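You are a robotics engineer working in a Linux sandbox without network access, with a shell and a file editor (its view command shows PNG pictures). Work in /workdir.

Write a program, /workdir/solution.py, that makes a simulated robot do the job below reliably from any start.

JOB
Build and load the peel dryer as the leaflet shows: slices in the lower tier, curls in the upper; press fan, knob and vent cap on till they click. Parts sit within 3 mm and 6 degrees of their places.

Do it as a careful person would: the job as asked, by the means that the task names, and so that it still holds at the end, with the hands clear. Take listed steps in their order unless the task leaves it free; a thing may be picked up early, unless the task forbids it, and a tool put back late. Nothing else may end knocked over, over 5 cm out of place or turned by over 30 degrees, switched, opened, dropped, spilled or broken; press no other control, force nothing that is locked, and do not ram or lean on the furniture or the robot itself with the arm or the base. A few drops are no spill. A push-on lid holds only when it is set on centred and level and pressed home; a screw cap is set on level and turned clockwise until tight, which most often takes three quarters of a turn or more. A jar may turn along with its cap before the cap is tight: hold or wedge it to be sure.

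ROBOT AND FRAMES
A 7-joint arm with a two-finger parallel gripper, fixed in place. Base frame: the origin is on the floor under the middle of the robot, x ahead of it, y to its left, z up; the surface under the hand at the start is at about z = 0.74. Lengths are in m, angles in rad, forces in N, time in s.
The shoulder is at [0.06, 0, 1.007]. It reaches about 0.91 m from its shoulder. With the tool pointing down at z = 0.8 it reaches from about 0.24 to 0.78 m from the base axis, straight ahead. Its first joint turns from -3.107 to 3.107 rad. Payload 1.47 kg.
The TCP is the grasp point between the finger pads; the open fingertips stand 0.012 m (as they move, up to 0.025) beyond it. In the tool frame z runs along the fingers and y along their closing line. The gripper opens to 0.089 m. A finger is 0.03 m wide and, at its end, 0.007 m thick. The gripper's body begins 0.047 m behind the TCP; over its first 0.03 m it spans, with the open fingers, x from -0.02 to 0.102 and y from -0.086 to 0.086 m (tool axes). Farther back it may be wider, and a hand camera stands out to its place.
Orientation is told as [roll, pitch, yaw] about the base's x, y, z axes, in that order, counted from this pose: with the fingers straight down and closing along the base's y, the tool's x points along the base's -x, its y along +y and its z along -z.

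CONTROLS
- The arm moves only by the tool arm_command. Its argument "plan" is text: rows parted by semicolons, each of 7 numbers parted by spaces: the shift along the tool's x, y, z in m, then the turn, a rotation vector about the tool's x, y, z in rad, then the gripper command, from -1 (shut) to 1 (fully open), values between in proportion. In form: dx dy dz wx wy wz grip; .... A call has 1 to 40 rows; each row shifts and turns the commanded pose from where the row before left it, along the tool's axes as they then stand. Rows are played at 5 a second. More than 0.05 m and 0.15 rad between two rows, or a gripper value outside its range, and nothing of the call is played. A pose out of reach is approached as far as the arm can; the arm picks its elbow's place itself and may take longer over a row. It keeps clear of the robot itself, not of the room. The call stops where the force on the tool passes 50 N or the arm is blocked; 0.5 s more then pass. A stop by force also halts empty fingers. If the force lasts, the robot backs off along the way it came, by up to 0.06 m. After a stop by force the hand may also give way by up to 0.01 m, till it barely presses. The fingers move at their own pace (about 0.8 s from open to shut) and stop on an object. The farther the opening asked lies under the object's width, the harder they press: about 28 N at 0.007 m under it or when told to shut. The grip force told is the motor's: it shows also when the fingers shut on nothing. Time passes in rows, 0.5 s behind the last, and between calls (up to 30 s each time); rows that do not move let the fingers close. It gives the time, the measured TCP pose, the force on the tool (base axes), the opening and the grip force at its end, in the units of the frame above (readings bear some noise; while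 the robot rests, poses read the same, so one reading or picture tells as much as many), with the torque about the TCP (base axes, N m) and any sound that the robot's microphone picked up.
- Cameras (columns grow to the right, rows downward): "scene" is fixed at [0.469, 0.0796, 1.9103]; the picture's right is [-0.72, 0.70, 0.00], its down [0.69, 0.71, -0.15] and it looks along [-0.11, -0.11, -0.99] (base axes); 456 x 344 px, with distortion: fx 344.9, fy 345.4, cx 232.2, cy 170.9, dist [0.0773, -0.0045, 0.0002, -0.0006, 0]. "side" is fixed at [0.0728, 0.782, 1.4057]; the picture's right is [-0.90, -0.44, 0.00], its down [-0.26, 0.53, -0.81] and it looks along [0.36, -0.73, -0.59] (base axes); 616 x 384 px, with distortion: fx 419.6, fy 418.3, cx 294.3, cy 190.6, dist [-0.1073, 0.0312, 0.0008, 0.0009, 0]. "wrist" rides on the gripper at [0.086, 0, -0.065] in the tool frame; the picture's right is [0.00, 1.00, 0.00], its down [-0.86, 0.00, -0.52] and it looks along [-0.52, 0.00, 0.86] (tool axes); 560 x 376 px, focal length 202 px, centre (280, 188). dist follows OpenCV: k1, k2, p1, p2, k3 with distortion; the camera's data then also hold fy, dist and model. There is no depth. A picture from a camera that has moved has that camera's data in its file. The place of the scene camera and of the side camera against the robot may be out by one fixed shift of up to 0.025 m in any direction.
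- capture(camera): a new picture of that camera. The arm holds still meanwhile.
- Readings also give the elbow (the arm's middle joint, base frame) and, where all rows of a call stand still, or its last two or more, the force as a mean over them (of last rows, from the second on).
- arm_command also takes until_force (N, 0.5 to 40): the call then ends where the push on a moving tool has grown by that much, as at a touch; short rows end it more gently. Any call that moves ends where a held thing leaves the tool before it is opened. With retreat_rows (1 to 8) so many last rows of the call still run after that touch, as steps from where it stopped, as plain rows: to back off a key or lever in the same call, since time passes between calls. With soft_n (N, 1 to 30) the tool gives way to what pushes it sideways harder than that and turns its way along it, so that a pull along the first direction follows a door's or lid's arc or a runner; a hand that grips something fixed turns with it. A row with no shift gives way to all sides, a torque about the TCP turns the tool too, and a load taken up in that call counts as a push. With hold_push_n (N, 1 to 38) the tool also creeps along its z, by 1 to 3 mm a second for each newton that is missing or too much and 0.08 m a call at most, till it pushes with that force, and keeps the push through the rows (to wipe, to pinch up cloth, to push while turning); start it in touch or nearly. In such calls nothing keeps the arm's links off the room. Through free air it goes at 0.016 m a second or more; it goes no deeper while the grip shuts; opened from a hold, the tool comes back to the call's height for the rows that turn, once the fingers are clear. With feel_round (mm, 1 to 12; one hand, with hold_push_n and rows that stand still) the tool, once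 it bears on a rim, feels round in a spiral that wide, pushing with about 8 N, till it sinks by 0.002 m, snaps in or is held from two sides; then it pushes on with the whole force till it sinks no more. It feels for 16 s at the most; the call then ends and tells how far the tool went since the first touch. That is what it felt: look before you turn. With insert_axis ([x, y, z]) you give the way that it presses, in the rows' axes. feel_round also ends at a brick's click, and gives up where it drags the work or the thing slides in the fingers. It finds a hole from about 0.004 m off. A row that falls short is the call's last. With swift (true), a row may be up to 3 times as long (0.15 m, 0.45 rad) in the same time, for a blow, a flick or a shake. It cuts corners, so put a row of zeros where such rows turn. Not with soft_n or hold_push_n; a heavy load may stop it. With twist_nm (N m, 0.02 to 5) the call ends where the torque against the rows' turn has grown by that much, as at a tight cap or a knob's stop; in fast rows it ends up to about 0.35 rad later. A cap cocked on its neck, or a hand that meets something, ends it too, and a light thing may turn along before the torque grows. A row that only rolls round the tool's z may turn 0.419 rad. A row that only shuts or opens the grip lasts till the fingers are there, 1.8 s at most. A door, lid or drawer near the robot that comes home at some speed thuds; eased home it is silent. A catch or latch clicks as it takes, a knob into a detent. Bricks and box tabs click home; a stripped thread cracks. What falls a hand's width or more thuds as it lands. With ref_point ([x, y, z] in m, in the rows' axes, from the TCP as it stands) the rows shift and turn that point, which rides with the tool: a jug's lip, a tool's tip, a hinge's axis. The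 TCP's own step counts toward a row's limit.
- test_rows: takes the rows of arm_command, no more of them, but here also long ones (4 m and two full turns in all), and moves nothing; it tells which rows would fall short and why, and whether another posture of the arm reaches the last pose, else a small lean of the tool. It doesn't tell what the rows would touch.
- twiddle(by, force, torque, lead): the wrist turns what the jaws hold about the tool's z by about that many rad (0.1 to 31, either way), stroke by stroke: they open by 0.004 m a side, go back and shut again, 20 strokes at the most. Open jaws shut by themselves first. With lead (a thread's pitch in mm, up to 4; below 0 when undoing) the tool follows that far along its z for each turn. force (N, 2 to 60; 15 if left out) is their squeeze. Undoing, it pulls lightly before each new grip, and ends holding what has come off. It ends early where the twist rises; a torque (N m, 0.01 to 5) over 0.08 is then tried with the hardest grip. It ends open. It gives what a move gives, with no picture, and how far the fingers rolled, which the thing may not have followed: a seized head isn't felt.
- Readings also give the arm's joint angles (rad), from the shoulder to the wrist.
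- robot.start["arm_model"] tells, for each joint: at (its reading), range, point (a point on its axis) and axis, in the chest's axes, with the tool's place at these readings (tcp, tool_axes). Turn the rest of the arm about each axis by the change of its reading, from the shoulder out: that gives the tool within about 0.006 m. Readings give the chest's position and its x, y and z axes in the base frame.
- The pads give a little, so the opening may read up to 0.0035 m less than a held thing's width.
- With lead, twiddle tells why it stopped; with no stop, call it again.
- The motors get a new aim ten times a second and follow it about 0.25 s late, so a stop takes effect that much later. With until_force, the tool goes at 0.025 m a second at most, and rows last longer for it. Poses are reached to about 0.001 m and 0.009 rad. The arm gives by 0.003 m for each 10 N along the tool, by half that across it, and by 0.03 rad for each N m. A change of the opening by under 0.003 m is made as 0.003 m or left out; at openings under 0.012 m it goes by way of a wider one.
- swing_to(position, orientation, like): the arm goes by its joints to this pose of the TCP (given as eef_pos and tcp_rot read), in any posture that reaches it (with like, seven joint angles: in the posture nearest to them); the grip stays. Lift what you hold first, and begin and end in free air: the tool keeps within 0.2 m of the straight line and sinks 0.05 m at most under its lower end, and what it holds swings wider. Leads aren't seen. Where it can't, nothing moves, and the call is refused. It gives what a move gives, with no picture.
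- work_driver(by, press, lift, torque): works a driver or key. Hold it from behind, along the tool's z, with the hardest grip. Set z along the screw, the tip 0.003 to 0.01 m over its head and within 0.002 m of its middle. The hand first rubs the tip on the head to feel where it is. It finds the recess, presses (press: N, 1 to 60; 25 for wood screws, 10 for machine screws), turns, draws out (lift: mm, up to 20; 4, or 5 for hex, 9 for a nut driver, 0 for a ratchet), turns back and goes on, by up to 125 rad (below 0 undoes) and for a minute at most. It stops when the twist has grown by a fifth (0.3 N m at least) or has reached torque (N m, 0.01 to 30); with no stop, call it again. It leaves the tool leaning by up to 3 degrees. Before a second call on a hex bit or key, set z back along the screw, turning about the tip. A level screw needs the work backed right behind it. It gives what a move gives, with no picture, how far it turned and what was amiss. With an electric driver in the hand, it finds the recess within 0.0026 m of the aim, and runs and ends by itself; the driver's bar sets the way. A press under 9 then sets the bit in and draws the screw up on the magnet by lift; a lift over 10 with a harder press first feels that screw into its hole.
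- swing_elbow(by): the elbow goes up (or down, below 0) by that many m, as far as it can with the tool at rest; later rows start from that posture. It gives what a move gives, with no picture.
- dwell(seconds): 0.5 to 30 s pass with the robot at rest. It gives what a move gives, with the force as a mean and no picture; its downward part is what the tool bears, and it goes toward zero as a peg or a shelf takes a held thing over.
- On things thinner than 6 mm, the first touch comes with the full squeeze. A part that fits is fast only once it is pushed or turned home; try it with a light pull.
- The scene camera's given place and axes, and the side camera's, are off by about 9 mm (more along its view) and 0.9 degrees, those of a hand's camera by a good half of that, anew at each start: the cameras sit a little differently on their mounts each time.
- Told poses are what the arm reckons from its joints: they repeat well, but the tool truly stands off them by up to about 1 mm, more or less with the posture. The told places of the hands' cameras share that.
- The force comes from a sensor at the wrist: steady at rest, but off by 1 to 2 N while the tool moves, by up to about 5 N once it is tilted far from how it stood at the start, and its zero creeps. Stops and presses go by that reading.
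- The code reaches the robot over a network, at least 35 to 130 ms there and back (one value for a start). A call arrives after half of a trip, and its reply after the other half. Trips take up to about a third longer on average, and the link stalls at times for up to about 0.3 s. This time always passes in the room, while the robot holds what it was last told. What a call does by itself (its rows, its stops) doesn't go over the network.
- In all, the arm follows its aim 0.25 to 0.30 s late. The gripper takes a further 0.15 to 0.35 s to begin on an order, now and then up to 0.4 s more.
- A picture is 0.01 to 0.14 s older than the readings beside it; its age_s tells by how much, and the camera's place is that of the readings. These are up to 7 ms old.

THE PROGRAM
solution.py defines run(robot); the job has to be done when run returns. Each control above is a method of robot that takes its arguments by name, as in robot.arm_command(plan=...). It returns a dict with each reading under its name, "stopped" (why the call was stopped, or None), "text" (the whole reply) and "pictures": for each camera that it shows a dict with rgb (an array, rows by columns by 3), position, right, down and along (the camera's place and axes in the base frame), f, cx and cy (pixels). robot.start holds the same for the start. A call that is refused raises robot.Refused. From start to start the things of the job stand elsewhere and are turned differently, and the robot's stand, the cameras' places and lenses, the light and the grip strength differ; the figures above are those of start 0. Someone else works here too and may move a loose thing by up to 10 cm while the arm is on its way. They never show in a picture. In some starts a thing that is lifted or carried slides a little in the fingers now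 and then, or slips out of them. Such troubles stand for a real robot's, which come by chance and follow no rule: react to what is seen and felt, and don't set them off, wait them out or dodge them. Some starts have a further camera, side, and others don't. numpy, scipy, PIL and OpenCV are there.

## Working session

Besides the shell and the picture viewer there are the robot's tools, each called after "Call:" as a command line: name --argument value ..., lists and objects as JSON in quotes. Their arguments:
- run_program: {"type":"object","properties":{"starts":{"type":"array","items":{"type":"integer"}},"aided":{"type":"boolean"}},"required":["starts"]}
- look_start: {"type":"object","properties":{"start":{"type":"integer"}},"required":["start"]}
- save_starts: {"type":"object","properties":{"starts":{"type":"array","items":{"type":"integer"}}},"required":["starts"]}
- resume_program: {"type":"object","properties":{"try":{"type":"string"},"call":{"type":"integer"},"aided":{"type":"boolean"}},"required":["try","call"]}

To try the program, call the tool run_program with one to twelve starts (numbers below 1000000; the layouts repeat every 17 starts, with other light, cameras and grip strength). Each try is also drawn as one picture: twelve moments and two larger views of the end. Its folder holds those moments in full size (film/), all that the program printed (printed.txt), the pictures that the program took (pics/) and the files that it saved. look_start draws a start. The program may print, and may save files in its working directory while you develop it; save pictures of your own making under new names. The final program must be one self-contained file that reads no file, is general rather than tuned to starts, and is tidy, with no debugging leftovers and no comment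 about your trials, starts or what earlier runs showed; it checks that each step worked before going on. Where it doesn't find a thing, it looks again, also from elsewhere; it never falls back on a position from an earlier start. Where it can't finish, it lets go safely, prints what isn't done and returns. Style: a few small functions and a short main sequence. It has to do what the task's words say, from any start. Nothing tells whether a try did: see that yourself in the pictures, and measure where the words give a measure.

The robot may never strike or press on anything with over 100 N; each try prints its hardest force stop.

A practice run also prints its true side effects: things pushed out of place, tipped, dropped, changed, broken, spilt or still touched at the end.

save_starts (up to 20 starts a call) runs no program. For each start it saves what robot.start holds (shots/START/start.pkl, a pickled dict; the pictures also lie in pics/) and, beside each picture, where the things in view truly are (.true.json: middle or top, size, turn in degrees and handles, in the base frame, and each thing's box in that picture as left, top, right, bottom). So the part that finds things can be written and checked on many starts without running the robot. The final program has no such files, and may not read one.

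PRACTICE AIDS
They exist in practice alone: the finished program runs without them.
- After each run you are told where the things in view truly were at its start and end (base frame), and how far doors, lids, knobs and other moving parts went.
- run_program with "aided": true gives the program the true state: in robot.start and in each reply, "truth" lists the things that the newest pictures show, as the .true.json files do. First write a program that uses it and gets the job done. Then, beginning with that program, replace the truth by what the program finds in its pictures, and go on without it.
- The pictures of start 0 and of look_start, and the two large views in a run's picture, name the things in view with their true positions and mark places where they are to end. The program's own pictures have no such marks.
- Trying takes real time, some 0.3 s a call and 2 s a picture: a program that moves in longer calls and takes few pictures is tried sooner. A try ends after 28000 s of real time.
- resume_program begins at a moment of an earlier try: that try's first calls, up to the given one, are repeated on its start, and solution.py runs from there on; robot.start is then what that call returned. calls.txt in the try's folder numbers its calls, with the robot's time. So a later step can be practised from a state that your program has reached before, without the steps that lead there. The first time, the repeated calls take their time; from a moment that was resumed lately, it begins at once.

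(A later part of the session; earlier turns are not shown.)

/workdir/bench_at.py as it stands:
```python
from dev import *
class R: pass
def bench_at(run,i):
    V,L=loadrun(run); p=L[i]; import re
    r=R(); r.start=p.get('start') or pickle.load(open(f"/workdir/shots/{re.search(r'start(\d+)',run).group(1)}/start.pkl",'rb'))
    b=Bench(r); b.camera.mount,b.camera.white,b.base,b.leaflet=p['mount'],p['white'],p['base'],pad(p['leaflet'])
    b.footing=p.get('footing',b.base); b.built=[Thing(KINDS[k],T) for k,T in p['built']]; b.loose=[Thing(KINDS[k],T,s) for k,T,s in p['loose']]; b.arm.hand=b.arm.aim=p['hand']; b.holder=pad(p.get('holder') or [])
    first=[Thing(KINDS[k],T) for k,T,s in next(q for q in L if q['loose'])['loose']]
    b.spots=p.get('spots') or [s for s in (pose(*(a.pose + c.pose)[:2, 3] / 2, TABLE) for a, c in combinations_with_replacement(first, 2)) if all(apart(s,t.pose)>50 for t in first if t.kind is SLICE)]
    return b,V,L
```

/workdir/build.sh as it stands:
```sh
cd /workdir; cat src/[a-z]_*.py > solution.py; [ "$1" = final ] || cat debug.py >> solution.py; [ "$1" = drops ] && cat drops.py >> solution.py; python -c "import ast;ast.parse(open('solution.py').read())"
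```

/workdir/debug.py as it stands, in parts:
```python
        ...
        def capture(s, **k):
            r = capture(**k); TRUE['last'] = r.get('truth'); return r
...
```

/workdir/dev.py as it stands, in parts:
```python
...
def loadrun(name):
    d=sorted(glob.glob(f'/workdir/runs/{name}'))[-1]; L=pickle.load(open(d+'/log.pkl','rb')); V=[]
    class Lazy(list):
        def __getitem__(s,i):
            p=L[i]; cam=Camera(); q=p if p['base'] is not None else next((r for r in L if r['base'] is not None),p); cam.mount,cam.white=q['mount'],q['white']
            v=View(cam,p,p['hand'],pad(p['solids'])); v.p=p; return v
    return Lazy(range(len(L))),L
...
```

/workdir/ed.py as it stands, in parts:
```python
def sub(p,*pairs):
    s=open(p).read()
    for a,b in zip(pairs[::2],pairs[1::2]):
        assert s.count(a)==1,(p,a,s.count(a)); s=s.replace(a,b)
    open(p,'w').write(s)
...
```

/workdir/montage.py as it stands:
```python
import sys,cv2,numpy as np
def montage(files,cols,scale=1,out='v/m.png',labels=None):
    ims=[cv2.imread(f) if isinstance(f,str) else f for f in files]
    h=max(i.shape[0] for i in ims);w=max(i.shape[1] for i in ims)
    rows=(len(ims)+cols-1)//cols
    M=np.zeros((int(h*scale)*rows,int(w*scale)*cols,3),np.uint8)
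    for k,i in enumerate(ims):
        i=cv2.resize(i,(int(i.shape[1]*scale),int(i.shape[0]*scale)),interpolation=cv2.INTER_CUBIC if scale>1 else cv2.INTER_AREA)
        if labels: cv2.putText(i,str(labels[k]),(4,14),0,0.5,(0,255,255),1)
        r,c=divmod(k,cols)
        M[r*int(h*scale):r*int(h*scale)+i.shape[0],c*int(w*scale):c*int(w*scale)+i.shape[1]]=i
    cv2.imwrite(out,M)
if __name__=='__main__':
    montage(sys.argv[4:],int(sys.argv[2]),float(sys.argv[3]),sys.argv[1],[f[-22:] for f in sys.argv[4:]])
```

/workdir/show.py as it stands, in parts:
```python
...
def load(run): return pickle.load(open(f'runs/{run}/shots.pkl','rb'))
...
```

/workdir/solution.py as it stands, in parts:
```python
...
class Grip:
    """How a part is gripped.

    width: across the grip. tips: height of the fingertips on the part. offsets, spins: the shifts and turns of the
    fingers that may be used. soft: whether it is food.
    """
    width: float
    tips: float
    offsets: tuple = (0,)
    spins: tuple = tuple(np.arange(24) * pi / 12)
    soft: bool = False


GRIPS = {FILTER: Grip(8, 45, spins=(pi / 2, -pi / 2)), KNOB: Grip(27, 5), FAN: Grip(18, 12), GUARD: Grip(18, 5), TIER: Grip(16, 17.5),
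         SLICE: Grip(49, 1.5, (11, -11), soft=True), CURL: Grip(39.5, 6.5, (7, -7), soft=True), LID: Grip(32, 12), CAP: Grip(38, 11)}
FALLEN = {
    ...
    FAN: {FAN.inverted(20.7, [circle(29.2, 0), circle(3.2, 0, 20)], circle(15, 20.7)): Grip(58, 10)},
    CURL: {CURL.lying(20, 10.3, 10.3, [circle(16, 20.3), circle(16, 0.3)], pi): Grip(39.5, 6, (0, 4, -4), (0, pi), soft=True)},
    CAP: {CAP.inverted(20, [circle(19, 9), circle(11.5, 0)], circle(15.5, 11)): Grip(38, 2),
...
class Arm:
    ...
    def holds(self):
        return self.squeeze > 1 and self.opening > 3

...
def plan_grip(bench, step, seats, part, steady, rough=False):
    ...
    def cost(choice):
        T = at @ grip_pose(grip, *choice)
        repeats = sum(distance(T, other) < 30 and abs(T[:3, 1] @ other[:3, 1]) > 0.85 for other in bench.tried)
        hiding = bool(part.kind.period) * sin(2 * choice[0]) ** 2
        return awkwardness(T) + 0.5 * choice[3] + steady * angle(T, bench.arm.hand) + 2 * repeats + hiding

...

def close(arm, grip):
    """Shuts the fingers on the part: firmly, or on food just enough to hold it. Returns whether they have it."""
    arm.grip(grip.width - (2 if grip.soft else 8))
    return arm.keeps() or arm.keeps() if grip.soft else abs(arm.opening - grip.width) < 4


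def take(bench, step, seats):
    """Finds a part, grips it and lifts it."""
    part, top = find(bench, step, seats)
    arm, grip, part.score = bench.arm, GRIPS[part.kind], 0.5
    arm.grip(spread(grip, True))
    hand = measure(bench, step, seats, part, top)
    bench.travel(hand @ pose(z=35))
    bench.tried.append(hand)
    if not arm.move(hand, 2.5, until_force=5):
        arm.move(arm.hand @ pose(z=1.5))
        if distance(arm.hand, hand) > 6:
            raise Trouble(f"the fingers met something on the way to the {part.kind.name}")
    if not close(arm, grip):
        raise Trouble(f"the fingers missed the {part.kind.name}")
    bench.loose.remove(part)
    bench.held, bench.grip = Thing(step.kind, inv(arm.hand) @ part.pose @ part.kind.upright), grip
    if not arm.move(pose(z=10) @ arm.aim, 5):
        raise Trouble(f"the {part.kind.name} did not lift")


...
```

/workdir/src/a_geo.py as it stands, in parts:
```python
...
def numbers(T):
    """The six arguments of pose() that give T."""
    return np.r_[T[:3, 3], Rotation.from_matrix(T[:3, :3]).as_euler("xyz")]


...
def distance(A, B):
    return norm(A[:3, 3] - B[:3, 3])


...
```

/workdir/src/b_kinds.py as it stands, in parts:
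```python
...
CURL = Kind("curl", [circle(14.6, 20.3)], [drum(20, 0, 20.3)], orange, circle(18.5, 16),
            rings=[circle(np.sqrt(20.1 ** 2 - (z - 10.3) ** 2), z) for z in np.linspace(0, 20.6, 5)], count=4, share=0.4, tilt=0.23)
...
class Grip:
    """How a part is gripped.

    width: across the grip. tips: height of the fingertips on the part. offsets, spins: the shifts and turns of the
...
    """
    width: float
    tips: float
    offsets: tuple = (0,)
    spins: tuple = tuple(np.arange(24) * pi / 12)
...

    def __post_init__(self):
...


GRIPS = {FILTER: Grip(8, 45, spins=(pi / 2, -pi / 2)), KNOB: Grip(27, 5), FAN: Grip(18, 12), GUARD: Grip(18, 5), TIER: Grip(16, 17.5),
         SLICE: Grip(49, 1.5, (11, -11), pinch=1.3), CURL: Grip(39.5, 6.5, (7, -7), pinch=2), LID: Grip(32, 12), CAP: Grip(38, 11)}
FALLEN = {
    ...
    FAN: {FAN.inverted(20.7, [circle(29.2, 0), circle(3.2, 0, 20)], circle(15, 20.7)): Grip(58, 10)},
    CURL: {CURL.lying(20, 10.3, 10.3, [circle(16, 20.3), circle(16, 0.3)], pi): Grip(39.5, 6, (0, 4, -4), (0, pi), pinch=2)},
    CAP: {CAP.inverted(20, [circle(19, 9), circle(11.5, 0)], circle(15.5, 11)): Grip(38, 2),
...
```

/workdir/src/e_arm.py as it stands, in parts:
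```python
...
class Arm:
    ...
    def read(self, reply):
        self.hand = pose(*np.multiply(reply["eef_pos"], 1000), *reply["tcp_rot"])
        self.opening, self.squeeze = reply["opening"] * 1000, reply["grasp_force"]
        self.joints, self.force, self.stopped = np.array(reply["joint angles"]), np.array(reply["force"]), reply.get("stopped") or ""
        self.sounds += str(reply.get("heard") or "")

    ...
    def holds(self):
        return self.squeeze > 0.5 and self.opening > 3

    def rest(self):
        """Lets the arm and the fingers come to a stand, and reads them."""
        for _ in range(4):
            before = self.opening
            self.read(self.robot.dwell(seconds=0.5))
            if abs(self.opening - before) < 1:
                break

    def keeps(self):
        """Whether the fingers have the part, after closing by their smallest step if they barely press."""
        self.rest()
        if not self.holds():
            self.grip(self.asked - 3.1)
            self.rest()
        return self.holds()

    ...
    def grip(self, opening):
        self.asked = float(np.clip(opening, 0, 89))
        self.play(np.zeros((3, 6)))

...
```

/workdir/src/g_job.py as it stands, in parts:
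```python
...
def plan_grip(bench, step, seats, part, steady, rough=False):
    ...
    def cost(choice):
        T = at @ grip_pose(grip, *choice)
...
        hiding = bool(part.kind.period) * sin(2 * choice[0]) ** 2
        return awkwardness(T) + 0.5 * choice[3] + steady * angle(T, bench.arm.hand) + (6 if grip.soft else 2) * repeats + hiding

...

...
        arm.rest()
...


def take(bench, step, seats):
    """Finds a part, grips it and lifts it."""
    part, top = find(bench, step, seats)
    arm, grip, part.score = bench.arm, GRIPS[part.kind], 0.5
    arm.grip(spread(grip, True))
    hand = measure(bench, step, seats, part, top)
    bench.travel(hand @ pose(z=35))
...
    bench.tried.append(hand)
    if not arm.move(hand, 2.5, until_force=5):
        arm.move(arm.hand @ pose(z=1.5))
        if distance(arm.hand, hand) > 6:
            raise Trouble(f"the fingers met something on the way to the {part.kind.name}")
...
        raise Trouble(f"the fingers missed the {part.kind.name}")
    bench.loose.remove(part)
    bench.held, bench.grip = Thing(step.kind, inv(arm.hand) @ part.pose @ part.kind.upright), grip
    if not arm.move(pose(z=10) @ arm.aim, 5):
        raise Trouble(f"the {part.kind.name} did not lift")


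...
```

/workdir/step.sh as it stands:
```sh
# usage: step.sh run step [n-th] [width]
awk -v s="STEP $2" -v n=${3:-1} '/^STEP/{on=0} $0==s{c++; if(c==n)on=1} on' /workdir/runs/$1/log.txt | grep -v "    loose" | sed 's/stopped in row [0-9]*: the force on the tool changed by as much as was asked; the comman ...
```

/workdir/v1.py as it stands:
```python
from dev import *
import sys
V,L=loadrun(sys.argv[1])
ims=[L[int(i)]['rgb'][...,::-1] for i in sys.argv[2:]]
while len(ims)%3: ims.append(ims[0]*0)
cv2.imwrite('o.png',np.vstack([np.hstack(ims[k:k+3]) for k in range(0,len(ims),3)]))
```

```bash
cd /workdir && cp -r src old/src_v7 && cat ed.py
python - <<'E'
from ed import *
sub(B,'''    width: across the grip. tips: height of the fingertips on the part. offsets, spins: the shifts and turns of the
    fingers that may be used. soft: whether it is food.
    """''','''    width: across the grip. tips: height of the fingertips on the part. offsets, spins: the shifts and turns of the
    fingers that may be used. pinch: how far under its width they shut, which is little for food.
    """''',
'''    soft: bool = False

''','''    pinch: float = 8.0

    def __post_init__(self):
        self.soft = self.pinch < 4

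''',
'Grip(49, 1.5, (11, -11), soft=True), CURL: Grip(39.5, 6.5, (7, -7), soft=True)','Grip(49, 1.5, (11, -11), pinch=1.3), CURL: Grip(39.5, 6.5, (7, -7), pinch=2)',
'(0, 4, -4), (0, pi), soft=True)','(0, 4, -4), (0, pi), pinch=2)')
sub(E,'return self.squeeze > 1 and','return self.squeeze > 0.5 and')
sub(G,'''        repeats = sum(distance(T, other) < 30 and abs(T[:3, 1] @ other[:3, 1]) > 0.85 for other in bench.tried)''',
'''        repeats = sum((T[:3, 1] @ other[:3, 1]) ** 2 for other in bench.tried if distance(T, other) < 30)''',
'+ 2 * repeats + hiding','+ (6 if grip.soft else 2) * repeats + hiding',
'''def close(arm, grip):
    """Shuts the fingers on the part: firmly, or on food just enough to hold it. Returns whether they have it."""
    arm.grip(grip.width - (2 if grip.soft else 8))
    return arm.keeps() or arm.keeps() if grip.soft else abs(arm.opening - grip.width) < 4
''','''def close(arm, grip, misses):
    """Shuts the fingers on the part, a little farther for each earlier miss. Returns whether they have it."""
    arm.grip(grip.width - grip.pinch - 0.5 * misses)
    if grip.soft and arm.holds() and arm.opening < grip.width + 2:
        arm.rest()
    return arm.holds() and abs(arm.opening - grip.width) < 4
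''',
'''    bench.tried.append(hand)
''','''    misses = sum(distance(hand, other) < 30 for other in bench.tried)
    bench.tried.append(hand)
''',
'if not close(arm, grip):','if not close(arm, grip, misses):')
E
sh step.sh 031_start125 tier 2 170
```

```text
def sub(p,*pairs):
    s=open(p).read()
    for a,b in zip(pairs[::2],pairs[1::2]):
        assert s.count(a)==1,(p,a,s.count(a)); s=s.replace(a,b)
    open(p,'w').write(s)
def cut(p,a,b,new):
    s=open(p).read(); i=s.index(a); j=s.index(b,i) if b else len(s); open(p,'w').write(s[:i]+new+s[j:])
A,B,C,D,E,F,G=['/workdir/src/'+n+'.py' for n in 'a_geo b_kinds c_vision d_world e_arm f_bench g_job'.split()]
STEP tier
  take call 375
    grip plan [0.0,-0.0,42.5,-0.0,0.0,-90.0] part [346.2,330.3,748.2,-0.0,-0.0,3.2] cpu 0.1
    pic 62 call 378 t 646.9 [349.7,280.3,990.8,0.3,-0.1,-86.6]
      grip 32 -> 31.6 0.0
    grip plan [0.0,-0.0,42.5,-0.0,0.0,-90.0] part [346.2,330.3,748.2,-0.0,-0.0,3.2] cpu 0.1
    pic 63 call 382 t 653.0 [346.3,330.6,836.0,0.3,-0.1,-86.6]
    grip plan [0.0,0.0,42.5,0.0,0.0,-90.0] part [346.7,330.4,748.0,0.0,-0.0,3.2] cpu 0.1
      move (2.5,) 5N True left [-0.0,-0.5,-0.9] F [0.0,0.1,-0.4]
      grip 8 -> 16.0 22.7
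  seat_part call 386
       stopped in row 5: the held thing left the tool; the commanded pose is now the measured one [0.1,-0.4,-1.0] [0.06,0.02,0.01]
      grip 4.9 -> 4.0 0.0
   !! seat_part the part slipped out of the fingers
  recover call 391
  let_go call 391
      grip 25 -> 25.2 0.1
    pic 64 call 397 t 684.0 [520.1,104.5,996.1,-0.1,0.2,72.7]
    pic 65 call 400 t 688.3 [520.0,104.5,996.1,-0.0,0.2,-167.3]
    pic 66 call 403 t 692.6 [520.2,104.1,996.1,0.2,0.2,-47.0]
    hunt [520.4,104.4,865.9] [('tier',[522.4,138.1,747.6,-0.0,-0.0,-84.4],0.87)] TRUE [([523.0,139.0,768.0],0)]
    pic 67 call 406 t 710.8 [459.4,-24.1,989.5,-0.1,11.5,176.4]
    pic 68 call 409 t 713.1 [544.2,-29.4,959.3,-0.1,11.5,176.4]
  inspect 1 built; awry [] loose [] true []
  take call 409
    grip plan [0.0,-0.0,42.5,0.0,0.0,0.0] part [522.4,138.1,747.6,-0.0,-0.0,-84.4] cpu 0.1
    pic 69 call 412 t 717.2 [527.2,88.2,990.5,0.1,-0.3,-84.5]
      grip 32 -> 32.0 0.0
    grip plan [0.0,-0.0,42.5,0.0,-0.0,60.0] part [522.4,138.1,747.6,-0.0,-0.0,-84.4] cpu 0.4
    pic 70 call 416 t 723.1 [522.4,138.3,835.2,0.1,0.0,-24.4]
    grip plan [-0.0,0.0,42.5,0.0,0.0,60.0] part [522.6,138.2,747.9,0.0,0.0,-84.5] cpu 0.1
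      move (2.5,) 5N True left [0.0,0.2,-0.6] F [-0.2,-0.2,-0.6]
      grip 8 -> 16.0 19.2
  seat_part call 420
      drift [0.2,-0.3,0.1] [0.08,-0.0,-0.08,0.0,-0.01,-0.0,0.01]
    pic 71 call 426 t 757.1 [483.0,-11.9,962.6,0.0,-0.1,150.1]
    held [-0.0,-0.9,0.0] [0.8,0.5,0.0] 0.72 open 16.0 19.5 true [-0.5,-0.6,0.6]
    track tier [1.8,-0.7,0.7,-0.0,0.0,0.2] 0.5
      move (5,) 4N True left [-0.5,-0.1,0.4] F [0.0,-0.1,-1.4]
    pic 72 call 429 t 762.1 [509.3,-28.5,903.4,0.2,0.8,150.1]
    held [-0.4,-0.5,0.0] [0.1,0.3,0.0] 0.72 open 16.0 20.0 true [-0.4,-2.0,-0.2]
    track tier [0.1,0.4,-0.4,-0.0,-0.0,0.5] 0.58
      move (1,) 12N True left [-0.2,0.9,0.2] F [0.1,-0.4,-1.5]
      move (1,) 12N True left [0.3,0.1,0.7] F [0.1,-0.1,-1.7]
      move (1,) 12N True left [-0.4,-0.8,-0.5] F [0.5,2.7,-1.5]
      move (1,) 12N True left [0.3,-0.5,0.6] F [0.2,1.2,-1.4]
      move (1,) 12N True left [0.8,0.5,0.5] F [0.0,-0.6,-1.4]
    pic 73 call 436 t 774.4 [509.0,-27.3,884.5,0.3,1.6,150.8]
    held [0.3,0.9,-0.7] [-0.4,-0.6,-0.0] 0.71 open 16.0 19.5 true [0.5,-0.8,0.7]
       TOUCH [-0.2,-0.3,-0.7] [0.02,0.03,-0.01]
      move (0.6,) 3N False left [-0.4,-0.0,-4.0] F [-0.2,-0.3,-0.7]
    pic 74 call 439 t 777.6 [510.0,-27.6,883.2,0.2,1.1,151.3]
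    held [0.3,-0.0,0.1] [-0.0,-0.0,-0.0] 0.67 open 16.0 19.5 true [0.0,0.0,-0.0]
    lower 0 True [1.1,-1.1,-0.0,-0.3,0.5,-0.1]
  let_go call 439
      grip 25 -> 25.2 0.0
    pic 75 call 445 t 784.9 [458.9,-26.5,990.1,0.0,11.5,176.4]
    pic 76 call 448 t 787.2 [544.1,-31.7,960.1,0.0,11.5,176.4]
  inspect 2 built; awry [] loose [] true [[-0.8,-2.4,-0.2]]
```

```bash
cd /workdir && cat > v2.py <<'E'
from dev import *
V,L=loadrun('031_start125')
for i in range(60,78):
    t=L[i]['truth'] or []
    g=lambda w:[(np.multiply(x['centre'],1000).round(1).tolist(),x.get('yaw'),x.get('tilt')) for x in t if x['name'].endswith(w) and 'centre' in x and abs(x['centre'][0]-.51)<.07 and abs(x['centre'][1]+.027)<.07]
    print(i,'base',g('base'),'tier',g('tier'),'sl',[s[0] for s in g('slice')], numbers(L[i]['base'])[:3].round(1))
E
python v2.py; python v1.py 031_start125 67 71 72 73 74 75
```

```text
60 base [([485.0, -35.0, 776.0], -90.0, 0)] tier [([510.0, -27.0, 826.0], -90.0, 0)] sl [[479.0, 4.0, 816.0], [541.0, -58.0, 816.0], [541.0, 4.0, 816.0], [479.0, -58.0, 816.0]] [509.9 -27.6 740. ]
61 base [([485.0, -35.0, 776.0], -90.0, 0)] tier [([510.0, -27.0, 826.0], -90.0, 0)] sl [[479.0, 4.0, 816.0], [541.0, -58.0, 816.0], [541.0, 4.0, 816.0], [479.0, -58.0, 816.0]] [509.9 -27.6 740. ]
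62 base [([485.0, -35.0, 776.0], -90.0, 0)] tier [([510.0, -27.0, 826.0], -90.0, 0)] sl [[479.0, 4.0, 816.0], [541.0, -58.0, 816.0], [541.0, 4.0, 816.0], [479.0, -58.0, 816.0]] [509.3 -27.4 739.7]
63 base [([485.0, -35.0, 776.0], -90.0, 0)] tier [([510.0, -27.0, 826.0], -90.0, 0)] sl [[479.0, 4.0, 816.0], [541.0, -58.0, 816.0], [541.0, 4.0, 816.0], [479.0, -58.0, 816.0]] [509.3 -27.4 739.7]
64 base [([485.0, -35.0, 776.0], -90.0, 0)] tier [([509.0, -28.0, 826.0], -90.0, 0)] sl [[478.0, 3.0, 816.0], [541.0, -59.0, 816.0], [541.0, 2.0, 816.0], [479.0, -59.0, 816.0]] [509.3 -27.4 739.7]
65 base [([485.0, -35.0, 776.0], -90.0, 0)] tier [([509.0, -28.0, 826.0], -90.0, 0)] sl [[478.0, 3.0, 816.0], [541.0, -59.0, 816.0], [541.0, 2.0, 816.0], [479.0, -59.0, 816.0]] [509.3 -27.4 739.7]
66 base [([485.0, -35.0, 776.0], -90.0, 0)] tier [([509.0, -28.0, 826.0], -90.0, 0)] sl [[478.0, 3.0, 816.0], [541.0, -59.0, 816.0], [541.0, 2.0, 816.0], [479.0, -59.0, 816.0]] [509.3 -27.4 739.7]
67 base [([485.0, -35.0, 776.0], -90.0, 0)] tier [([509.0, -28.0, 826.0], -90.0, 0)] sl [[478.0, 3.0, 816.0], [541.0, -59.0, 816.0], [541.0, 2.0, 816.0], [479.0, -59.0, 816.0]] [509.3 -27.4 739.7]
68 base [([485.0, -35.0, 776.0], -90.0, 0)] tier [([509.0, -28.0, 826.0], -90.0, 0)] sl [[478.0, 3.0, 816.0], [541.0, -59.0, 816.0], [541.0, 2.0, 816.0], [479.0, -59.0, 816.0]] [509.3 -27.4 739.7]
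69 base [([485.0, -35.0, 776.0], -90.0, 0)] tier [([509.0, -28.0, 826.0], -90.0, 0)] sl [[478.0, 3.0, 816.0], [541.0, -59.0, 816.0], [541.0, 2.0, 816.0], [479.0, -59.0, 816.0]] [509.3 -27.4 739.7]
70 base [([485.0, -35.0, 776.0], -90.0, 0)] tier [([509.0, -28.0, 826.0], -90.0, 0)] sl [[478.0, 3.0, 816.0], [541.0, -59.0, 816.0], [541.0, 2.0, 816.0], [479.0, -59.0, 816.0]] [509.3 -27.4 739.7]
71 base [([485.0, -35.0, 776.0], -90.0, 0)] tier [([483.0, -12.0, 940.0], 0.0, 0), ([509.0, -28.0, 826.0], -90.0, 0)] sl [[478.0, 3.0, 816.0], [541.0, -59.0, 816.0], [541.0, 2.0, 816.0], [479.0, -59.0, 816.0]] [509.3 -27.4 739.7]
72 base [([485.0, -35.0, 776.0], -90.0, 0)] tier [([510.0, -28.0, 880.0], 0.0, 1), ([509.0, -28.0, 826.0], -90.0, 0)] sl [[478.0, 3.0, 816.0], [541.0, -59.0, 816.0], [541.0, 2.0, 816.0], [479.0, -59.0, 816.0]] [508.6 -29.2 740.4]
73 base [([485.0, -35.0, 776.0], -90.0, 0)] tier [([509.0, -27.0, 862.0], 0.0, 1), ([509.0, -28.0, 826.0], -90.0, 0)] sl [[478.0, 3.0, 816.0], [541.0, -59.0, 816.0], [541.0, 2.0, 816.0], [479.0, -59.0, 816.0]] [509.  -29.3 740. ]
74 base [([485.0, -35.0, 776.0], -90.0, 0)] tier [([510.0, -28.0, 860.0], 1.0, 0), ([510.0, -28.0, 826.0], -90.0, 0)] sl [[478.0, 3.0, 816.0], [541.0, -59.0, 816.0], [541.0, 3.0, 816.0], [480.0, -59.0, 816.0]] [509.  -29.3 740. ]
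75 base [([485.0, -35.0, 776.0], -90.0, 0)] tier [([510.0, -27.0, 860.0], 1.0, 0), ([509.0, -27.0, 826.0], -90.0, 0)] sl [[481.0, -1.0, 816.0], [545.0, -59.0, 816.0], [545.0, 3.0, 816.0], [483.0, -62.0, 816.0]] [509.  -29.3 740. ]
76 base [([485.0, -35.0, 776.0], -90.0, 0)] tier [([510.0, -27.0, 860.0], 1.0, 0), ([509.0, -27.0, 826.0], -90.0, 0)] sl [[481.0, -1.0, 816.0], [545.0, -59.0, 816.0], [545.0, 3.0, 816.0], [483.0, -62.0, 816.0]] [509.  -29.3 740. ]
77 base [([485.0, -35.0, 776.0], -90.0, 0)] tier [([510.0, -27.0, 860.0], 1.0, 0), ([509.0, -27.0, 826.0], -90.0, 0)] sl [[481.0, -1.0, 816.0], [545.0, -59.0, 816.0], [545.0, 3.0, 816.0], [483.0, -62.0, 816.0]] [509.  -29.3 740. ]
```

View /workdir/o.png

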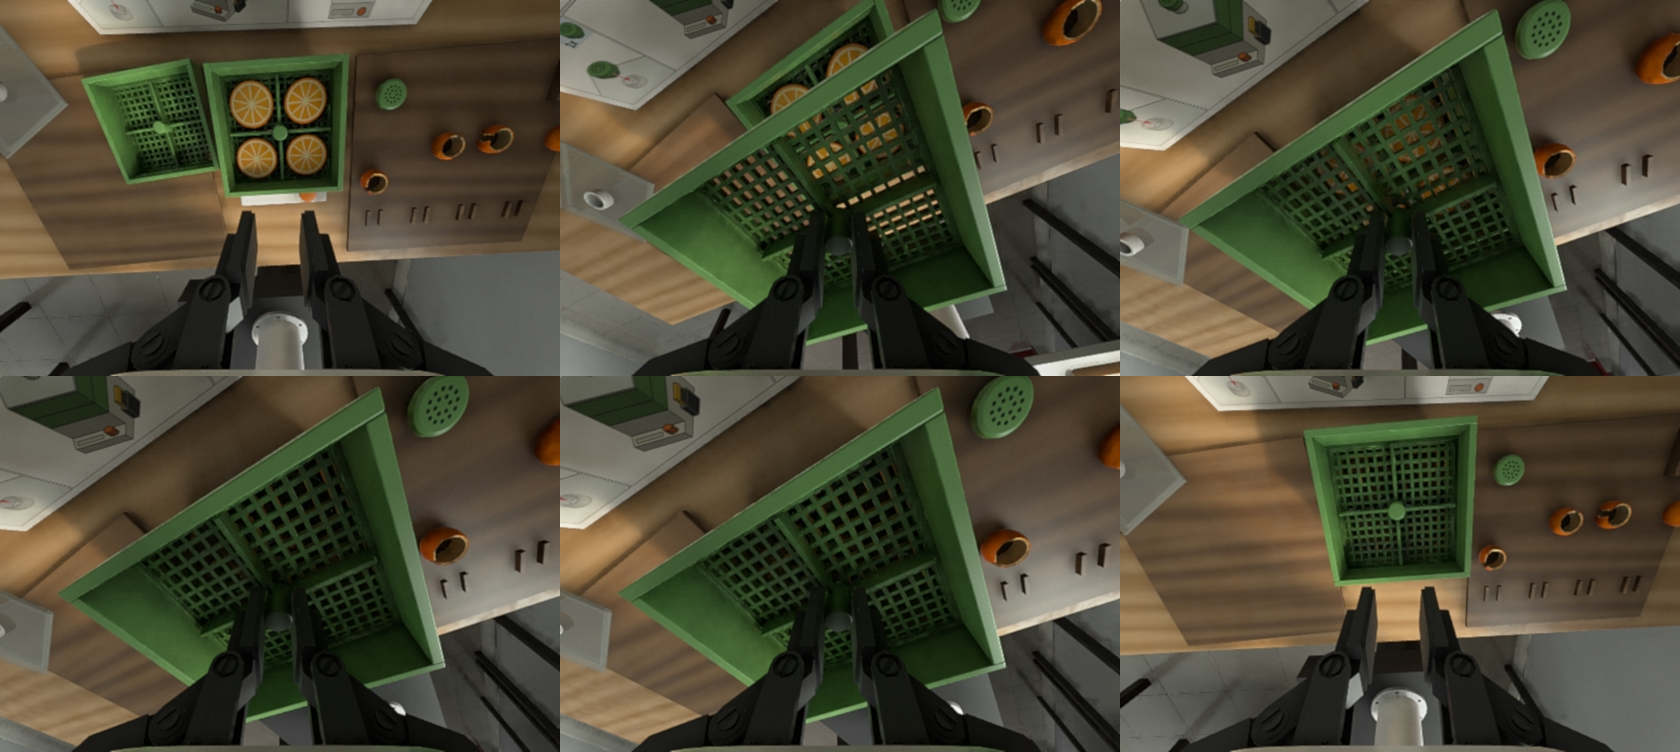

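```bash
cd /workdir && grep -nE "^ *(43[4-9]|44[0-8])[ :.]" runs/031_start125/calls.txt | cut -c1-330; head -3 runs/031_start125/calls.txt | cut -c1-200; ls runs/031_start125/film | head -30
```

```text
434:434 773.4 s arm_command
435:435 774.4 s dwell
436:436 774.5 s capture
437:437 776.5 s arm_command
438:438 777.6 s dwell
439:439 777.6 s capture
440:440 779.3 s arm_command
441:441 781.1 s arm_command
442:442 782.5 s arm_command
443:443 783.9 s swing_to
444:444 784.9 s dwell
445:445 785.0 s capture
446:446 786.1 s swing_to
447:447 787.2 s dwell
448:448 787.2 s capture
1 3.3 s swing_to
2 4.4 s dwell
3 4.4 s capture
00_0s.png
01_74s.png
02_100s.png
03_149s.png
04_212s.png
05_299s.png
06_370s.png
07_516s.png
08_710s.png
09_926s.png
10_1038s.png
11_1142s.png
```

```bash
cd /workdir && cat resume.py; cat x.py | head -30; cp solution.py old/solution_031.py; cat > solution.py <<'E'
import numpy as np
def run(robot):
    def tell(tag, r):
        t = robot.capture(camera="scene").get("truth") or []
        g = lambda w: [np.multiply(x['centre'], 1000).round().tolist() + [x.get('yaw')] for x in t if x['name'].endswith(w) and 'centre' in x and abs(x['centre'][0]-.51) < .07 and abs(x['centre'][1]+.027) < .07]
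        print(tag, r.get('time'), r.get('eef_pos'), r.get('opening'), r.get('force'), r.get('torque'), r.get('stopped'), r.get('heard'), g('base'), g('tier'), g('slice'))
    g = 25 / 44.5 - 1
    tell('open', robot.arm_command(plan='; '.join([f'0 0 0 0 0 0 {g}'] * 3)))
    for k in range(3):
        tell('up', robot.arm_command(plan='; '.join([f'0 0 -0.00417 0 0 0 {g}'] * 2)))
    tell('up', robot.arm_command(plan='; '.join([f'0 0 -0.01 0 0 0 {g}'] * 4)))
E
```

```text
"""usage: resume.py run picindex script.py  -> solution.py that restores the bench as it was at that picture and runs script's main(bench)"""
import sys,pickle,base64,glob,subprocess,re,numpy as np
run,i,script=sys.argv[1],int(sys.argv[2]),sys.argv[3]
d=sorted(glob.glob(f'/workdir/runs/{run}'))[-1]; p=pickle.load(open(d+'/log.pkl','rb'))[i]
state={k:p.get(k) for k in ('hand','opening','base','held','built','loose','mount','white','leaflet','asked','tried','holder','spots','aim','grip')}
n=int(re.search(r'start(\d+)',d).group(1))
state['start']=p.get('start') or {k:v for k,v in pickle.load(open(f'/workdir/shots/{n}/start.pkl','rb')).items() if k!='pictures'}
call=int(re.search(rf'pic {i} call (\d+)',open(d+'/log.txt').read()).group(1))
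subprocess.run('sh build.sh',shell=True)
open('solution.py','a').write(f'''
import base64
STATE=pickle.loads(base64.b64decode({base64.b64encode(pickle.dumps(state))!r}))
KINDS={{k.name:k for k in [*GRIPS,BASE]}}
class Proxy:
    def __init__(s,r): s.r=r; s.start={{**STATE['start'],**r.start}}; s.start.update(eef_pos=(STATE['hand'][:3,3]/1000).tolist(),tcp_rot=numbers(STATE['hand'])[3:].tolist(),opening=STATE['opening']/1000)
    def __getattr__(s,n): return getattr(s.r,n)
def run(robot):
    b=Bench(Proxy(robot)); S=STATE
    b.camera.mount,b.camera.white,b.base,b.leaflet,b.tried,b.holder=S['mount'],S['white'],S['base'],S['leaflet'],S['tried'] or [],S['holder'] or []
    TRUE['robot']=robot; b.spots=S['spots'] or []; b.grip=GRIPS[KINDS[S['grip']]] if S['grip'] else None
    b.built=[Thing(KINDS[k],T) for k,T in S['built']]; b.loose=[Thing(KINDS[k],T,s) for k,T,s in S['loose']]
    b.held=S['held'] and Thing(KINDS[S['held'][0]],S['held'][1])
    b.arm.asked=S['asked'] if S['asked'] is not None else max(0,S['opening']-8*bool(S['held']))
    b.arm.play(np.zeros((1,6)))
    try: main(b)
    except Exception: print(traceback.format_exc()[-900:])
    finally: pickle.dump(LOG, open('log.pkl', 'wb'))
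'''+open(script).read())
print('resume',d.split('/')[-1],'call',call)
from bench_at import *
import re
V,L=loadrun('031_start125'); prev=None
for i,p in enumerate(L):
    g=lambda n:[tuple(np.round(np.multiply(t['centre'],1000)).astype(int).tolist()) for t in p['truth'] if t['name'].endswith(n) and 'centre' in t and t['centre'][2]>.81 and norm(np.subtract(t['centre'][:2],[.509,-.027]))<.06]
    s=(g('slice'),)
    if s!=prev and len(s[0])==4: print(i,p['held'] and p['held'][0],s,g('tier'))
    prev=s if len(s[0])==4 else prev
import collections
F=collections.defaultdict(list)
for d in sorted(glob.glob('runs/029_*')+glob.glob('runs/03*')):
    T=open(d+'/log.txt').read()
    for a in ('47','37.5'):
        F[a].append([float(f) for o,f in re.findall(r'(?<!\]\n)      grip %s -> ([\d.]+) ([\d.]+)'%a,T) if float(f)<7])
for a in F: print(a,[ (min(x),max(x)) for x in F[a] if x])
```

Call:
resume_program --try "031_start125" --call 439 --aided true

```text
start 125: the program ran to its end; ended at 784 s after 10 calls; force stops 0; side effects: dryer slice1 broken; picture: runs/032_start125/film.png
truly, at the start (base frame, m): peel dryer base middle [0.485, -0.035, 0.776], turned -90.0 degrees; air filter middle [0.555, -0.427, 0.775], turned -89.0 degrees; fan guard middle [0.368, 0.151, 0.756], turned 80.0 degrees; drying tier middle [0.346, 0.331, 0.768], turned -87.0 degrees; mandarin slice middle [0.347, -0.185, 0.759], turned -89.0 degrees; mandarin slice middle [0.348, -0.265, 0.759], turned -89.0 degrees; mandarin slice middle [0.349, -0.345, 0.759], turned -89.0 degrees; mandarin slice middle [0.35, -0.425, 0.759], turned -89.0 degrees; drying tier middle [0.526, 0.171, 0.768], turned -87.0 degrees; peel curl middle [0.418, -0.175, 0.759], turned -58.0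 degrees; peel curl middle [0.468, -0.281, 0.759], turned 159.0 degrees; peel curl middle [0.474, -0.35, 0.759], turned -104.0 degrees; peel curl middle [0.47, -0.455, 0.759], turned 115.0 degrees; dryer lid middle [0.511, 0.368, 0.759], turned 173.0 degrees; fan middle [0.665, -0.347, 0.75], turned -110.0 degrees; vent cap middle [0.545, -0.185, 0.758], turned 21.0 degrees
truly, at the end (base frame, m): peel dryer base middle [0.485, -0.035, 0.776], turned -90.0 degrees; air filter middle [0.509, -0.105, 0.773], turned -90.0 degrees; fan guard middle [0.509, -0.026, 0.796], turned 90.0 degrees; drying tier middle [0.51, -0.028, 0.86], turned 1.0 degrees; mandarin slice middle [0.478, 0.003, 0.816], turned -165.0 degrees; mandarin slice middle [0.541, -0.059, 0.816], turned -89.0 degrees; mandarin slice middle [0.541, 0.003, 0.816], turned 1.0 degrees; mandarin slice middle [0.48, -0.059, 0.816], turned 14.0 degrees; drying tier middle [0.51, -0.028, 0.826], turned -90.0 degrees; peel curl middle [0.418, -0.175, 0.759], turned -58.0 degrees; peel curl middle [0.468, -0.281, 0.759], turned 159.0 degrees; peel curl middle [0.474, -0.35, 0.759], turned -104.0 degrees; peel curl middle [0.47, -0.455, 0.759], turned 115.0 degrees; dryer lid middle [0.586, 0.365, 0.759], turned -150.0 degrees; fan middle [0.509, -0.027, 0.775], turned -125.0 degrees; vent cap middle [0.545, -0.185, 0.758], turned 21.0 degrees
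open 779.2 [0.51, -0.0277, 0.8832] 0.0252 [-0.1, -0.1, -0.5] [0.02, 0.01, 0.01] None None [[485.0, -35.0, 776.0, -90.0]] [[510.0, -28.0, 860.0, 1.0], [510.0, -28.0, 826.0, -90.0]] [[478.0, 3.0, 816.0, -165.0], [541.0, -59.0, 816.0, -89.0], [541.0, 3.0, 816.0, 1.0], [480.0, -59.0, 816.0, 14.0]]
up 780.3 [0.5094, -0.0276, 0.8911] 0.0252 [-0.1, -0.3, -0.7] [0.06, 0.01, 0.01] None None [[485.0, -35.0, 776.0, -90.0]] [[510.0, -28.0, 860.0, 1.0], [510.0, -28.0, 826.0, -90.0]] [[478.0, 3.0, 816.0, -165.0], [541.0, -59.0, 816.0, -89.0], [541.0, 3.0, 816.0, 1.0], [480.0, -59.0, 816.0, 14.0]]
up 781.5 [0.5098, -0.0277, 0.9004] 0.0252 [0.0, -0.4, -0.7] [0.06, 0.03, 0.01] None None [[485.0, -35.0, 776.0, -90.0]] [[510.0, -28.0, 860.0, 1.0], [510.0, -28.0, 826.0, -90.0]] [[478.0, 3.0, 816.0, -165.0], [541.0, -59.0, 816.0, -89.0], [541.0, 3.0, 816.0, 1.0], [480.0, -59.0, 816.0, 14.0]]
up 782.5 [0.5093, -0.0274, 0.908] 0.0252 [0.0, -0.2, -0.7] [0.04, 0.02, 0.01] None None [[485.0, -35.0, 776.0, -90.0]] [[510.0, -28.0, 860.0, 1.0], [510.0, -28.0, 826.0, -90.0]] [[478.0, 3.0, 816.0, -165.0], [541.0, -59.0, 816.0, -89.0], [541.0, 3.0, 816.0, 1.0], [480.0, -59.0, 816.0, 14.0]]
up 784.0 [0.5088, -0.0268, 0.9483] 0.0252 [-0.1, -0.3, -0.7] [0.05, 0.0, 0.01] None None [[485.0, -35.0, 776.0, -90.0]] [[510.0, -28.0, 860.0, 1.0], [510.0, -28.0, 826.0, -90.0]] [[478.0, 3.0, 816.0, -165.0], [541.0, -59.0, 816.0, -89.0], [541.0, 3.0, 816.0, 1.0], [480.0, -59.0, 816.0, 14.0]]
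```

```bash
cd /workdir
cat > solution.py <<'E'
import numpy as np
def run(robot):
    def tell(tag, r):
        t = robot.capture(camera="scene").get("truth") or []
        g = lambda w: [np.multiply(x['centre'], 1000).round().tolist() + [x.get('yaw')] for x in t if x['name'].endswith(w) and 'centre' in x and abs(x['centre'][0]-.51) < .07 and abs(x['centre'][1]+.027) < .07]
        print(tag, r.get('time'), r.get('eef_pos'), r.get('opening'), r.get('force'), r.get('stopped'), r.get('heard'), g('tier'), g('slice'))
    tell('start', robot.start)
    g = 25 / 44.5 - 1
    tell('up', robot.arm_command(plan='; '.join([f'0 0 -0.01 0 0 0 {g}'] * 4)))
E
```

```text
(no output)
```

Call:
resume_program --try "031_start125" --call 441 --aided true

```text
start 125: the program ran to its end; ended at 783 s after 3 calls; force stops 0; side effects: dryer slice1 broken; picture: runs/033_start125/film.png
truly, at the start (base frame, m): peel dryer base middle [0.485, -0.035, 0.776], turned -90.0 degrees; air filter middle [0.555, -0.427, 0.775], turned -89.0 degrees; fan guard middle [0.368, 0.151, 0.756], turned 80.0 degrees; drying tier middle [0.346, 0.331, 0.768], turned -87.0 degrees; mandarin slice middle [0.347, -0.185, 0.759], turned -89.0 degrees; mandarin slice middle [0.348, -0.265, 0.759], turned -89.0 degrees; mandarin slice middle [0.349, -0.345, 0.759], turned -89.0 degrees; mandarin slice middle [0.35, -0.425, 0.759], turned -89.0 degrees; drying tier middle [0.526, 0.171, 0.768], turned -87.0 degrees; peel curl middle [0.418, -0.175, 0.759], turned -58.0 degrees; peel curl middle [0.468, -0.281, 0.759], turned 159.0 degrees; peel curl middle [0.474, -0.35, 0.759], turned -104.0 degrees; peel curl middle [0.47, -0.455, 0.759], turned 115.0 degrees; dryer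 lid middle [0.511, 0.368, 0.759], turned 173.0 degrees; fan middle [0.665, -0.347, 0.75], turned -110.0 degrees; vent cap middle [0.545, -0.185, 0.758], turned 21.0 degrees
truly, at the end (base frame, m): peel dryer base middle [0.485, -0.035, 0.776], turned -90.0 degrees; fan guard middle [0.509, -0.026, 0.796], turned 90.0 degrees; drying tier middle [0.51, -0.027, 0.86], turned 1.0 degrees; mandarin slice middle [0.481, -0.001, 0.816], turned -160.0 degrees; mandarin slice middle [0.545, -0.059, 0.816], turned -85.0 degrees; mandarin slice middle [0.545, 0.003, 0.816], turned 9.0 degrees; mandarin slice middle [0.483, -0.062, 0.816], turned 18.0 degrees; drying tier middle [0.509, -0.027, 0.826], turned -90.0 degrees; peel curl middle [0.418, -0.175, 0.759], turned -58.0 degrees; peel curl middle [0.468, -0.281, 0.759], turned 159.0 degrees; peel curl middle [0.474, -0.35, 0.759], turned -104.0 degrees; peel curl middle [0.47, -0.455, 0.759], turned 115.0 degrees; dryer lid middle [0.586, 0.365, 0.759], turned -150.0 degrees; vent cap middle [0.545, -0.185, 0.758], turned 21.0 degrees; timer knob middle [0.412, -0.065, 0.775], turned -80.0 degrees; peel dryer leaflet middle [0.734, -0.009, 0.873], turned -92.0 degrees
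start 781.1 [0.5092, -0.0274, 0.9082] 0.0252 [-0.1, -0.1, -0.8] None None [[510.0, -27.0, 860.0, 1.0], [509.0, -27.0, 826.0, -90.0]] [[481.0, -1.0, 816.0, -160.0], [545.0, -59.0, 816.0, -85.0], [545.0, 3.0, 816.0, 9.0], [483.0, -62.0, 816.0, 18.0]]
up 782.6 [0.509, -0.0265, 0.9485] 0.0252 [0.1, -0.4, -0.7] None None [[510.0, -27.0, 860.0, 1.0], [509.0, -27.0, 826.0, -90.0]] [[481.0, -1.0, 816.0, -160.0], [545.0, -59.0, 816.0, -85.0], [545.0, 3.0, 816.0, 9.0], [483.0, -62.0, 816.0, 18.0]]
```

```bash
cd /workdir && cp old/solution_031.py solution.py && cat > v3.py <<'E'
import glob,pickle,sys,re
import numpy as np
from numpy.linalg import norm
for d in sorted(glob.glob('runs/029_*')+glob.glob('runs/03[01]_*')):
    L=pickle.load(open(d+'/log.pkl','rb')); prev={}; out=[]
    T=open(d+'/log.txt').read()
    for i,p in enumerate(L):
        if p['base'] is None or not p['truth']: continue
        B=p['base'][:2,3]
        for w,zmin in (('slice',812),('curl',850)):
            s=np.array([np.multiply(t['centre'],1000) for t in p['truth'] if t['name'].endswith(w) and 'centre' in t and zmin<t['centre'][2]*1000<zmin+10 and norm(np.multiply(t['centre'][:2],1000)-B)<60])
            if len(s)==4:
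                if w in prev:
                    m=max(min(norm(a[:2]-b[:2]) for b in prev[w][1]) for a in s)
                    if m>1.5:
                        j=prev[w][0]
                        seg=T[T.index(f'pic {j} call'):T.index(f'pic {i} call')]
                        step=re.findall(r'STEP (\w+)',T[:T.index(f'pic {i} call')])[-1]
                        out.append(f"{w[0]}{m:.1f}@{step}:{j}-{i}:{'+'.join(re.findall(r'  (let_go|coax|press_home|take|lower)',seg))}")
                prev[w]=(i,s)
    print(d[5:],' '.join(o for o in out if 'coax' not in o))
E
python v3.py
```

```text
029_start100 
029_start101 c2.2@lid:100-101:
029_start102 
029_start103 
029_start104 
029_start105 s2.2@tier:73-74:
029_start106 c2.0@lid:117-118:
029_start107 
029_start108 
029_start109 c2.2@lid:117-118:
029_start110 
029_start111 
030_start103 c2.0@lid:101-102:
030_start104 
030_start106 c2.0@lid:110-111:
030_start110 
030_start111 s2.2@tier:78-79:
030_start112 c2.2@lid:105-106:
030_start113 s2.0@tier:107-108: c2.0@lid:155-156:
030_start114 s2.2@tier:67-68: c2.2@lid:100-101:
030_start115 c2.2@lid:115-116:
030_start116 c2.2@lid:121-122:
030_start117 
030_start118 
031_start119 
031_start120 
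031_start121 s2.2@tier:65-66:
031_start122 
031_start123 
031_start124 s2.2@tier:73-74:
031_start125 s2.0@tier:63-64:let_go s5.0@tier:74-75:lower+let_go
031_start126 c2.2@lid:98-99:
031_start127 
031_start128 c2.2@lid:109-110:
031_start129 s2.0@tier:65-66: c2.2@lid:98-99:
031_start130 c2.2@lid:98-99:
```

```bash
cd /workdir && cat > solution.py <<'E'
import numpy as np
def run(robot):
    rng = np.random.default_rng(1)
    def state():
        t = robot.capture(camera="wrist").get("truth") or []
        return np.array([np.multiply(x['centre'][:2], 1000).round().tolist() + [x.get('yaw')] for x in t if x['name'].endswith('slice') and 'centre' in x])
    def rows(d, w, n=3):
        return robot.arm_command(plan='; '.join([f'{d[0]/n/1e3} {d[1]/n/1e3} {d[2]/n/1e3} 0 0 0 {w / 44.5 - 1}'] * n))
    Z = np.zeros(3); out = {'A': [], 'B': []}
    for k in range(40):
        mode = 'AB'[k % 2]
        d = np.r_[rng.uniform(-1.3, 1.3, 2), rng.uniform(0, 1.2)]
        r = rows(d, 8); a = state()
        if mode == 'B': rows(Z, 16.5)
        rows(Z, 25); b = state()
        out[mode].append((int(np.abs(a - b)[:, :2].max()), int(np.abs(a - b)[:, 2].max()), round(float(np.linalg.norm(r['force'])), 1)) if a.shape == b.shape and len(a) else None)
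        rows(-d, 25); rows(Z, 8)
    print(out)
E
```

```text
(no output)
```

Call:
resume_program --try "031_start125" --call 439 --aided true

```text
start 125: the program ran to its end; ended at 1048 s after 260 calls; force stops 0; side effects: dryer slice1 broken; dryer tray0 is still touched; picture: runs/034_start125/film.png
truly, at the start (base frame, m): peel dryer base middle [0.485, -0.035, 0.776], turned -90.0 degrees; air filter middle [0.555, -0.427, 0.775], turned -89.0 degrees; fan guard middle [0.368, 0.151, 0.756], turned 80.0 degrees; drying tier middle [0.346, 0.331, 0.768], turned -87.0 degrees; mandarin slice middle [0.347, -0.185, 0.759], turned -89.0 degrees; mandarin slice middle [0.348, -0.265, 0.759], turned -89.0 degrees; mandarin slice middle [0.349, -0.345, 0.759], turned -89.0 degrees; mandarin slice middle [0.35, -0.425, 0.759], turned -89.0 degrees; drying tier middle [0.526, 0.171, 0.768], turned -87.0 degrees; peel curl middle [0.418, -0.175, 0.759], turned -58.0 degrees; peel curl middle [0.468, -0.281, 0.759], turned 159.0 degrees; peel curl middle [0.474, -0.35, 0.759], turned -104.0 degrees; peel curl middle [0.47, -0.455, 0.759], turned 115.0 degrees; dryer lid middle [0.511, 0.368, 0.759], turned 173.0 degrees; fan middle [0.665, -0.347, 0.75], turned -110.0 degrees; vent cap middle [0.545, -0.185, 0.758], turned 21.0 degrees
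truly, at the end (base frame, m): peel dryer base middle [0.485, -0.035, 0.776], turned -90.0 degrees; fan guard middle [0.509, -0.026, 0.796], turned 90.0 degrees; drying tier middle [0.511, -0.027, 0.86], turned 0.0 degrees; mandarin slice middle [0.479, 0.003, 0.816], turned -165.0 degrees; mandarin slice middle [0.542, -0.059, 0.816], turned -89.0 degrees; mandarin slice middle [0.542, 0.003, 0.816], turned 1.0 degrees; mandarin slice middle [0.48, -0.059, 0.816], turned 14.0 degrees; drying tier middle [0.51, -0.028, 0.826], turned -90.0 degrees; peel curl middle [0.418, -0.175, 0.759], turned -58.0 degrees; peel curl middle [0.468, -0.281, 0.759], turned 159.0 degrees; peel curl middle [0.474, -0.35, 0.759], turned -104.0 degrees; peel curl middle [0.47, -0.455, 0.759], turned 115.0 degrees; dryer lid middle [0.586, 0.365, 0.759], turned -150.0 degrees; vent cap middle [0.545, -0.185, 0.758], turned 21.0 degrees; timer knob middle [0.412, -0.065, 0.775], turned -80.0 degrees; peel dryer leaflet middle [0.734, -0.009, 0.873], turned -92.0 degrees
{'A': [(0, 0, 0.6), (1, 0, 2.2), (0, 0, 0.7), (1, 0, 1.9), (0, 0, 0.7), (0, 0, 1.8), (0, 0, 0.8), (0, 0, 2.2), (0, 0, 0.6), (0, 0, 2.2), (0, 0, 0.8), (0, 0, 0.7), (0, 0, 2.3), (1, 0, 1.3), (1, 0, 6.5), (0, 0, 1.1), (0, 0, 0.9), (0, 0, 2.6), (0, 0, 3.8), (0, 0, 1.5)], 'B': [(0, 0, 3.1), (0, 0, 0.9), (1, 1, 0.8), (0, 0, 1.6), (0, 0, 3.6), (0, 0, 2.4), (1, 0, 0.7), (0, 0, 1.9), (0, 0, 0.8), (1, 0, 1.7), (1, 0, 0.6), (0, 1, 3.3), (0, 0, 1.6), (0, 0, 0.8), (0, 0, 0.9), (0, 0, 1.0), (0, 0, 0.9), (0, 0, 1.2), (0, 0, 1.0), (0, 0, 1.4)]}
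```

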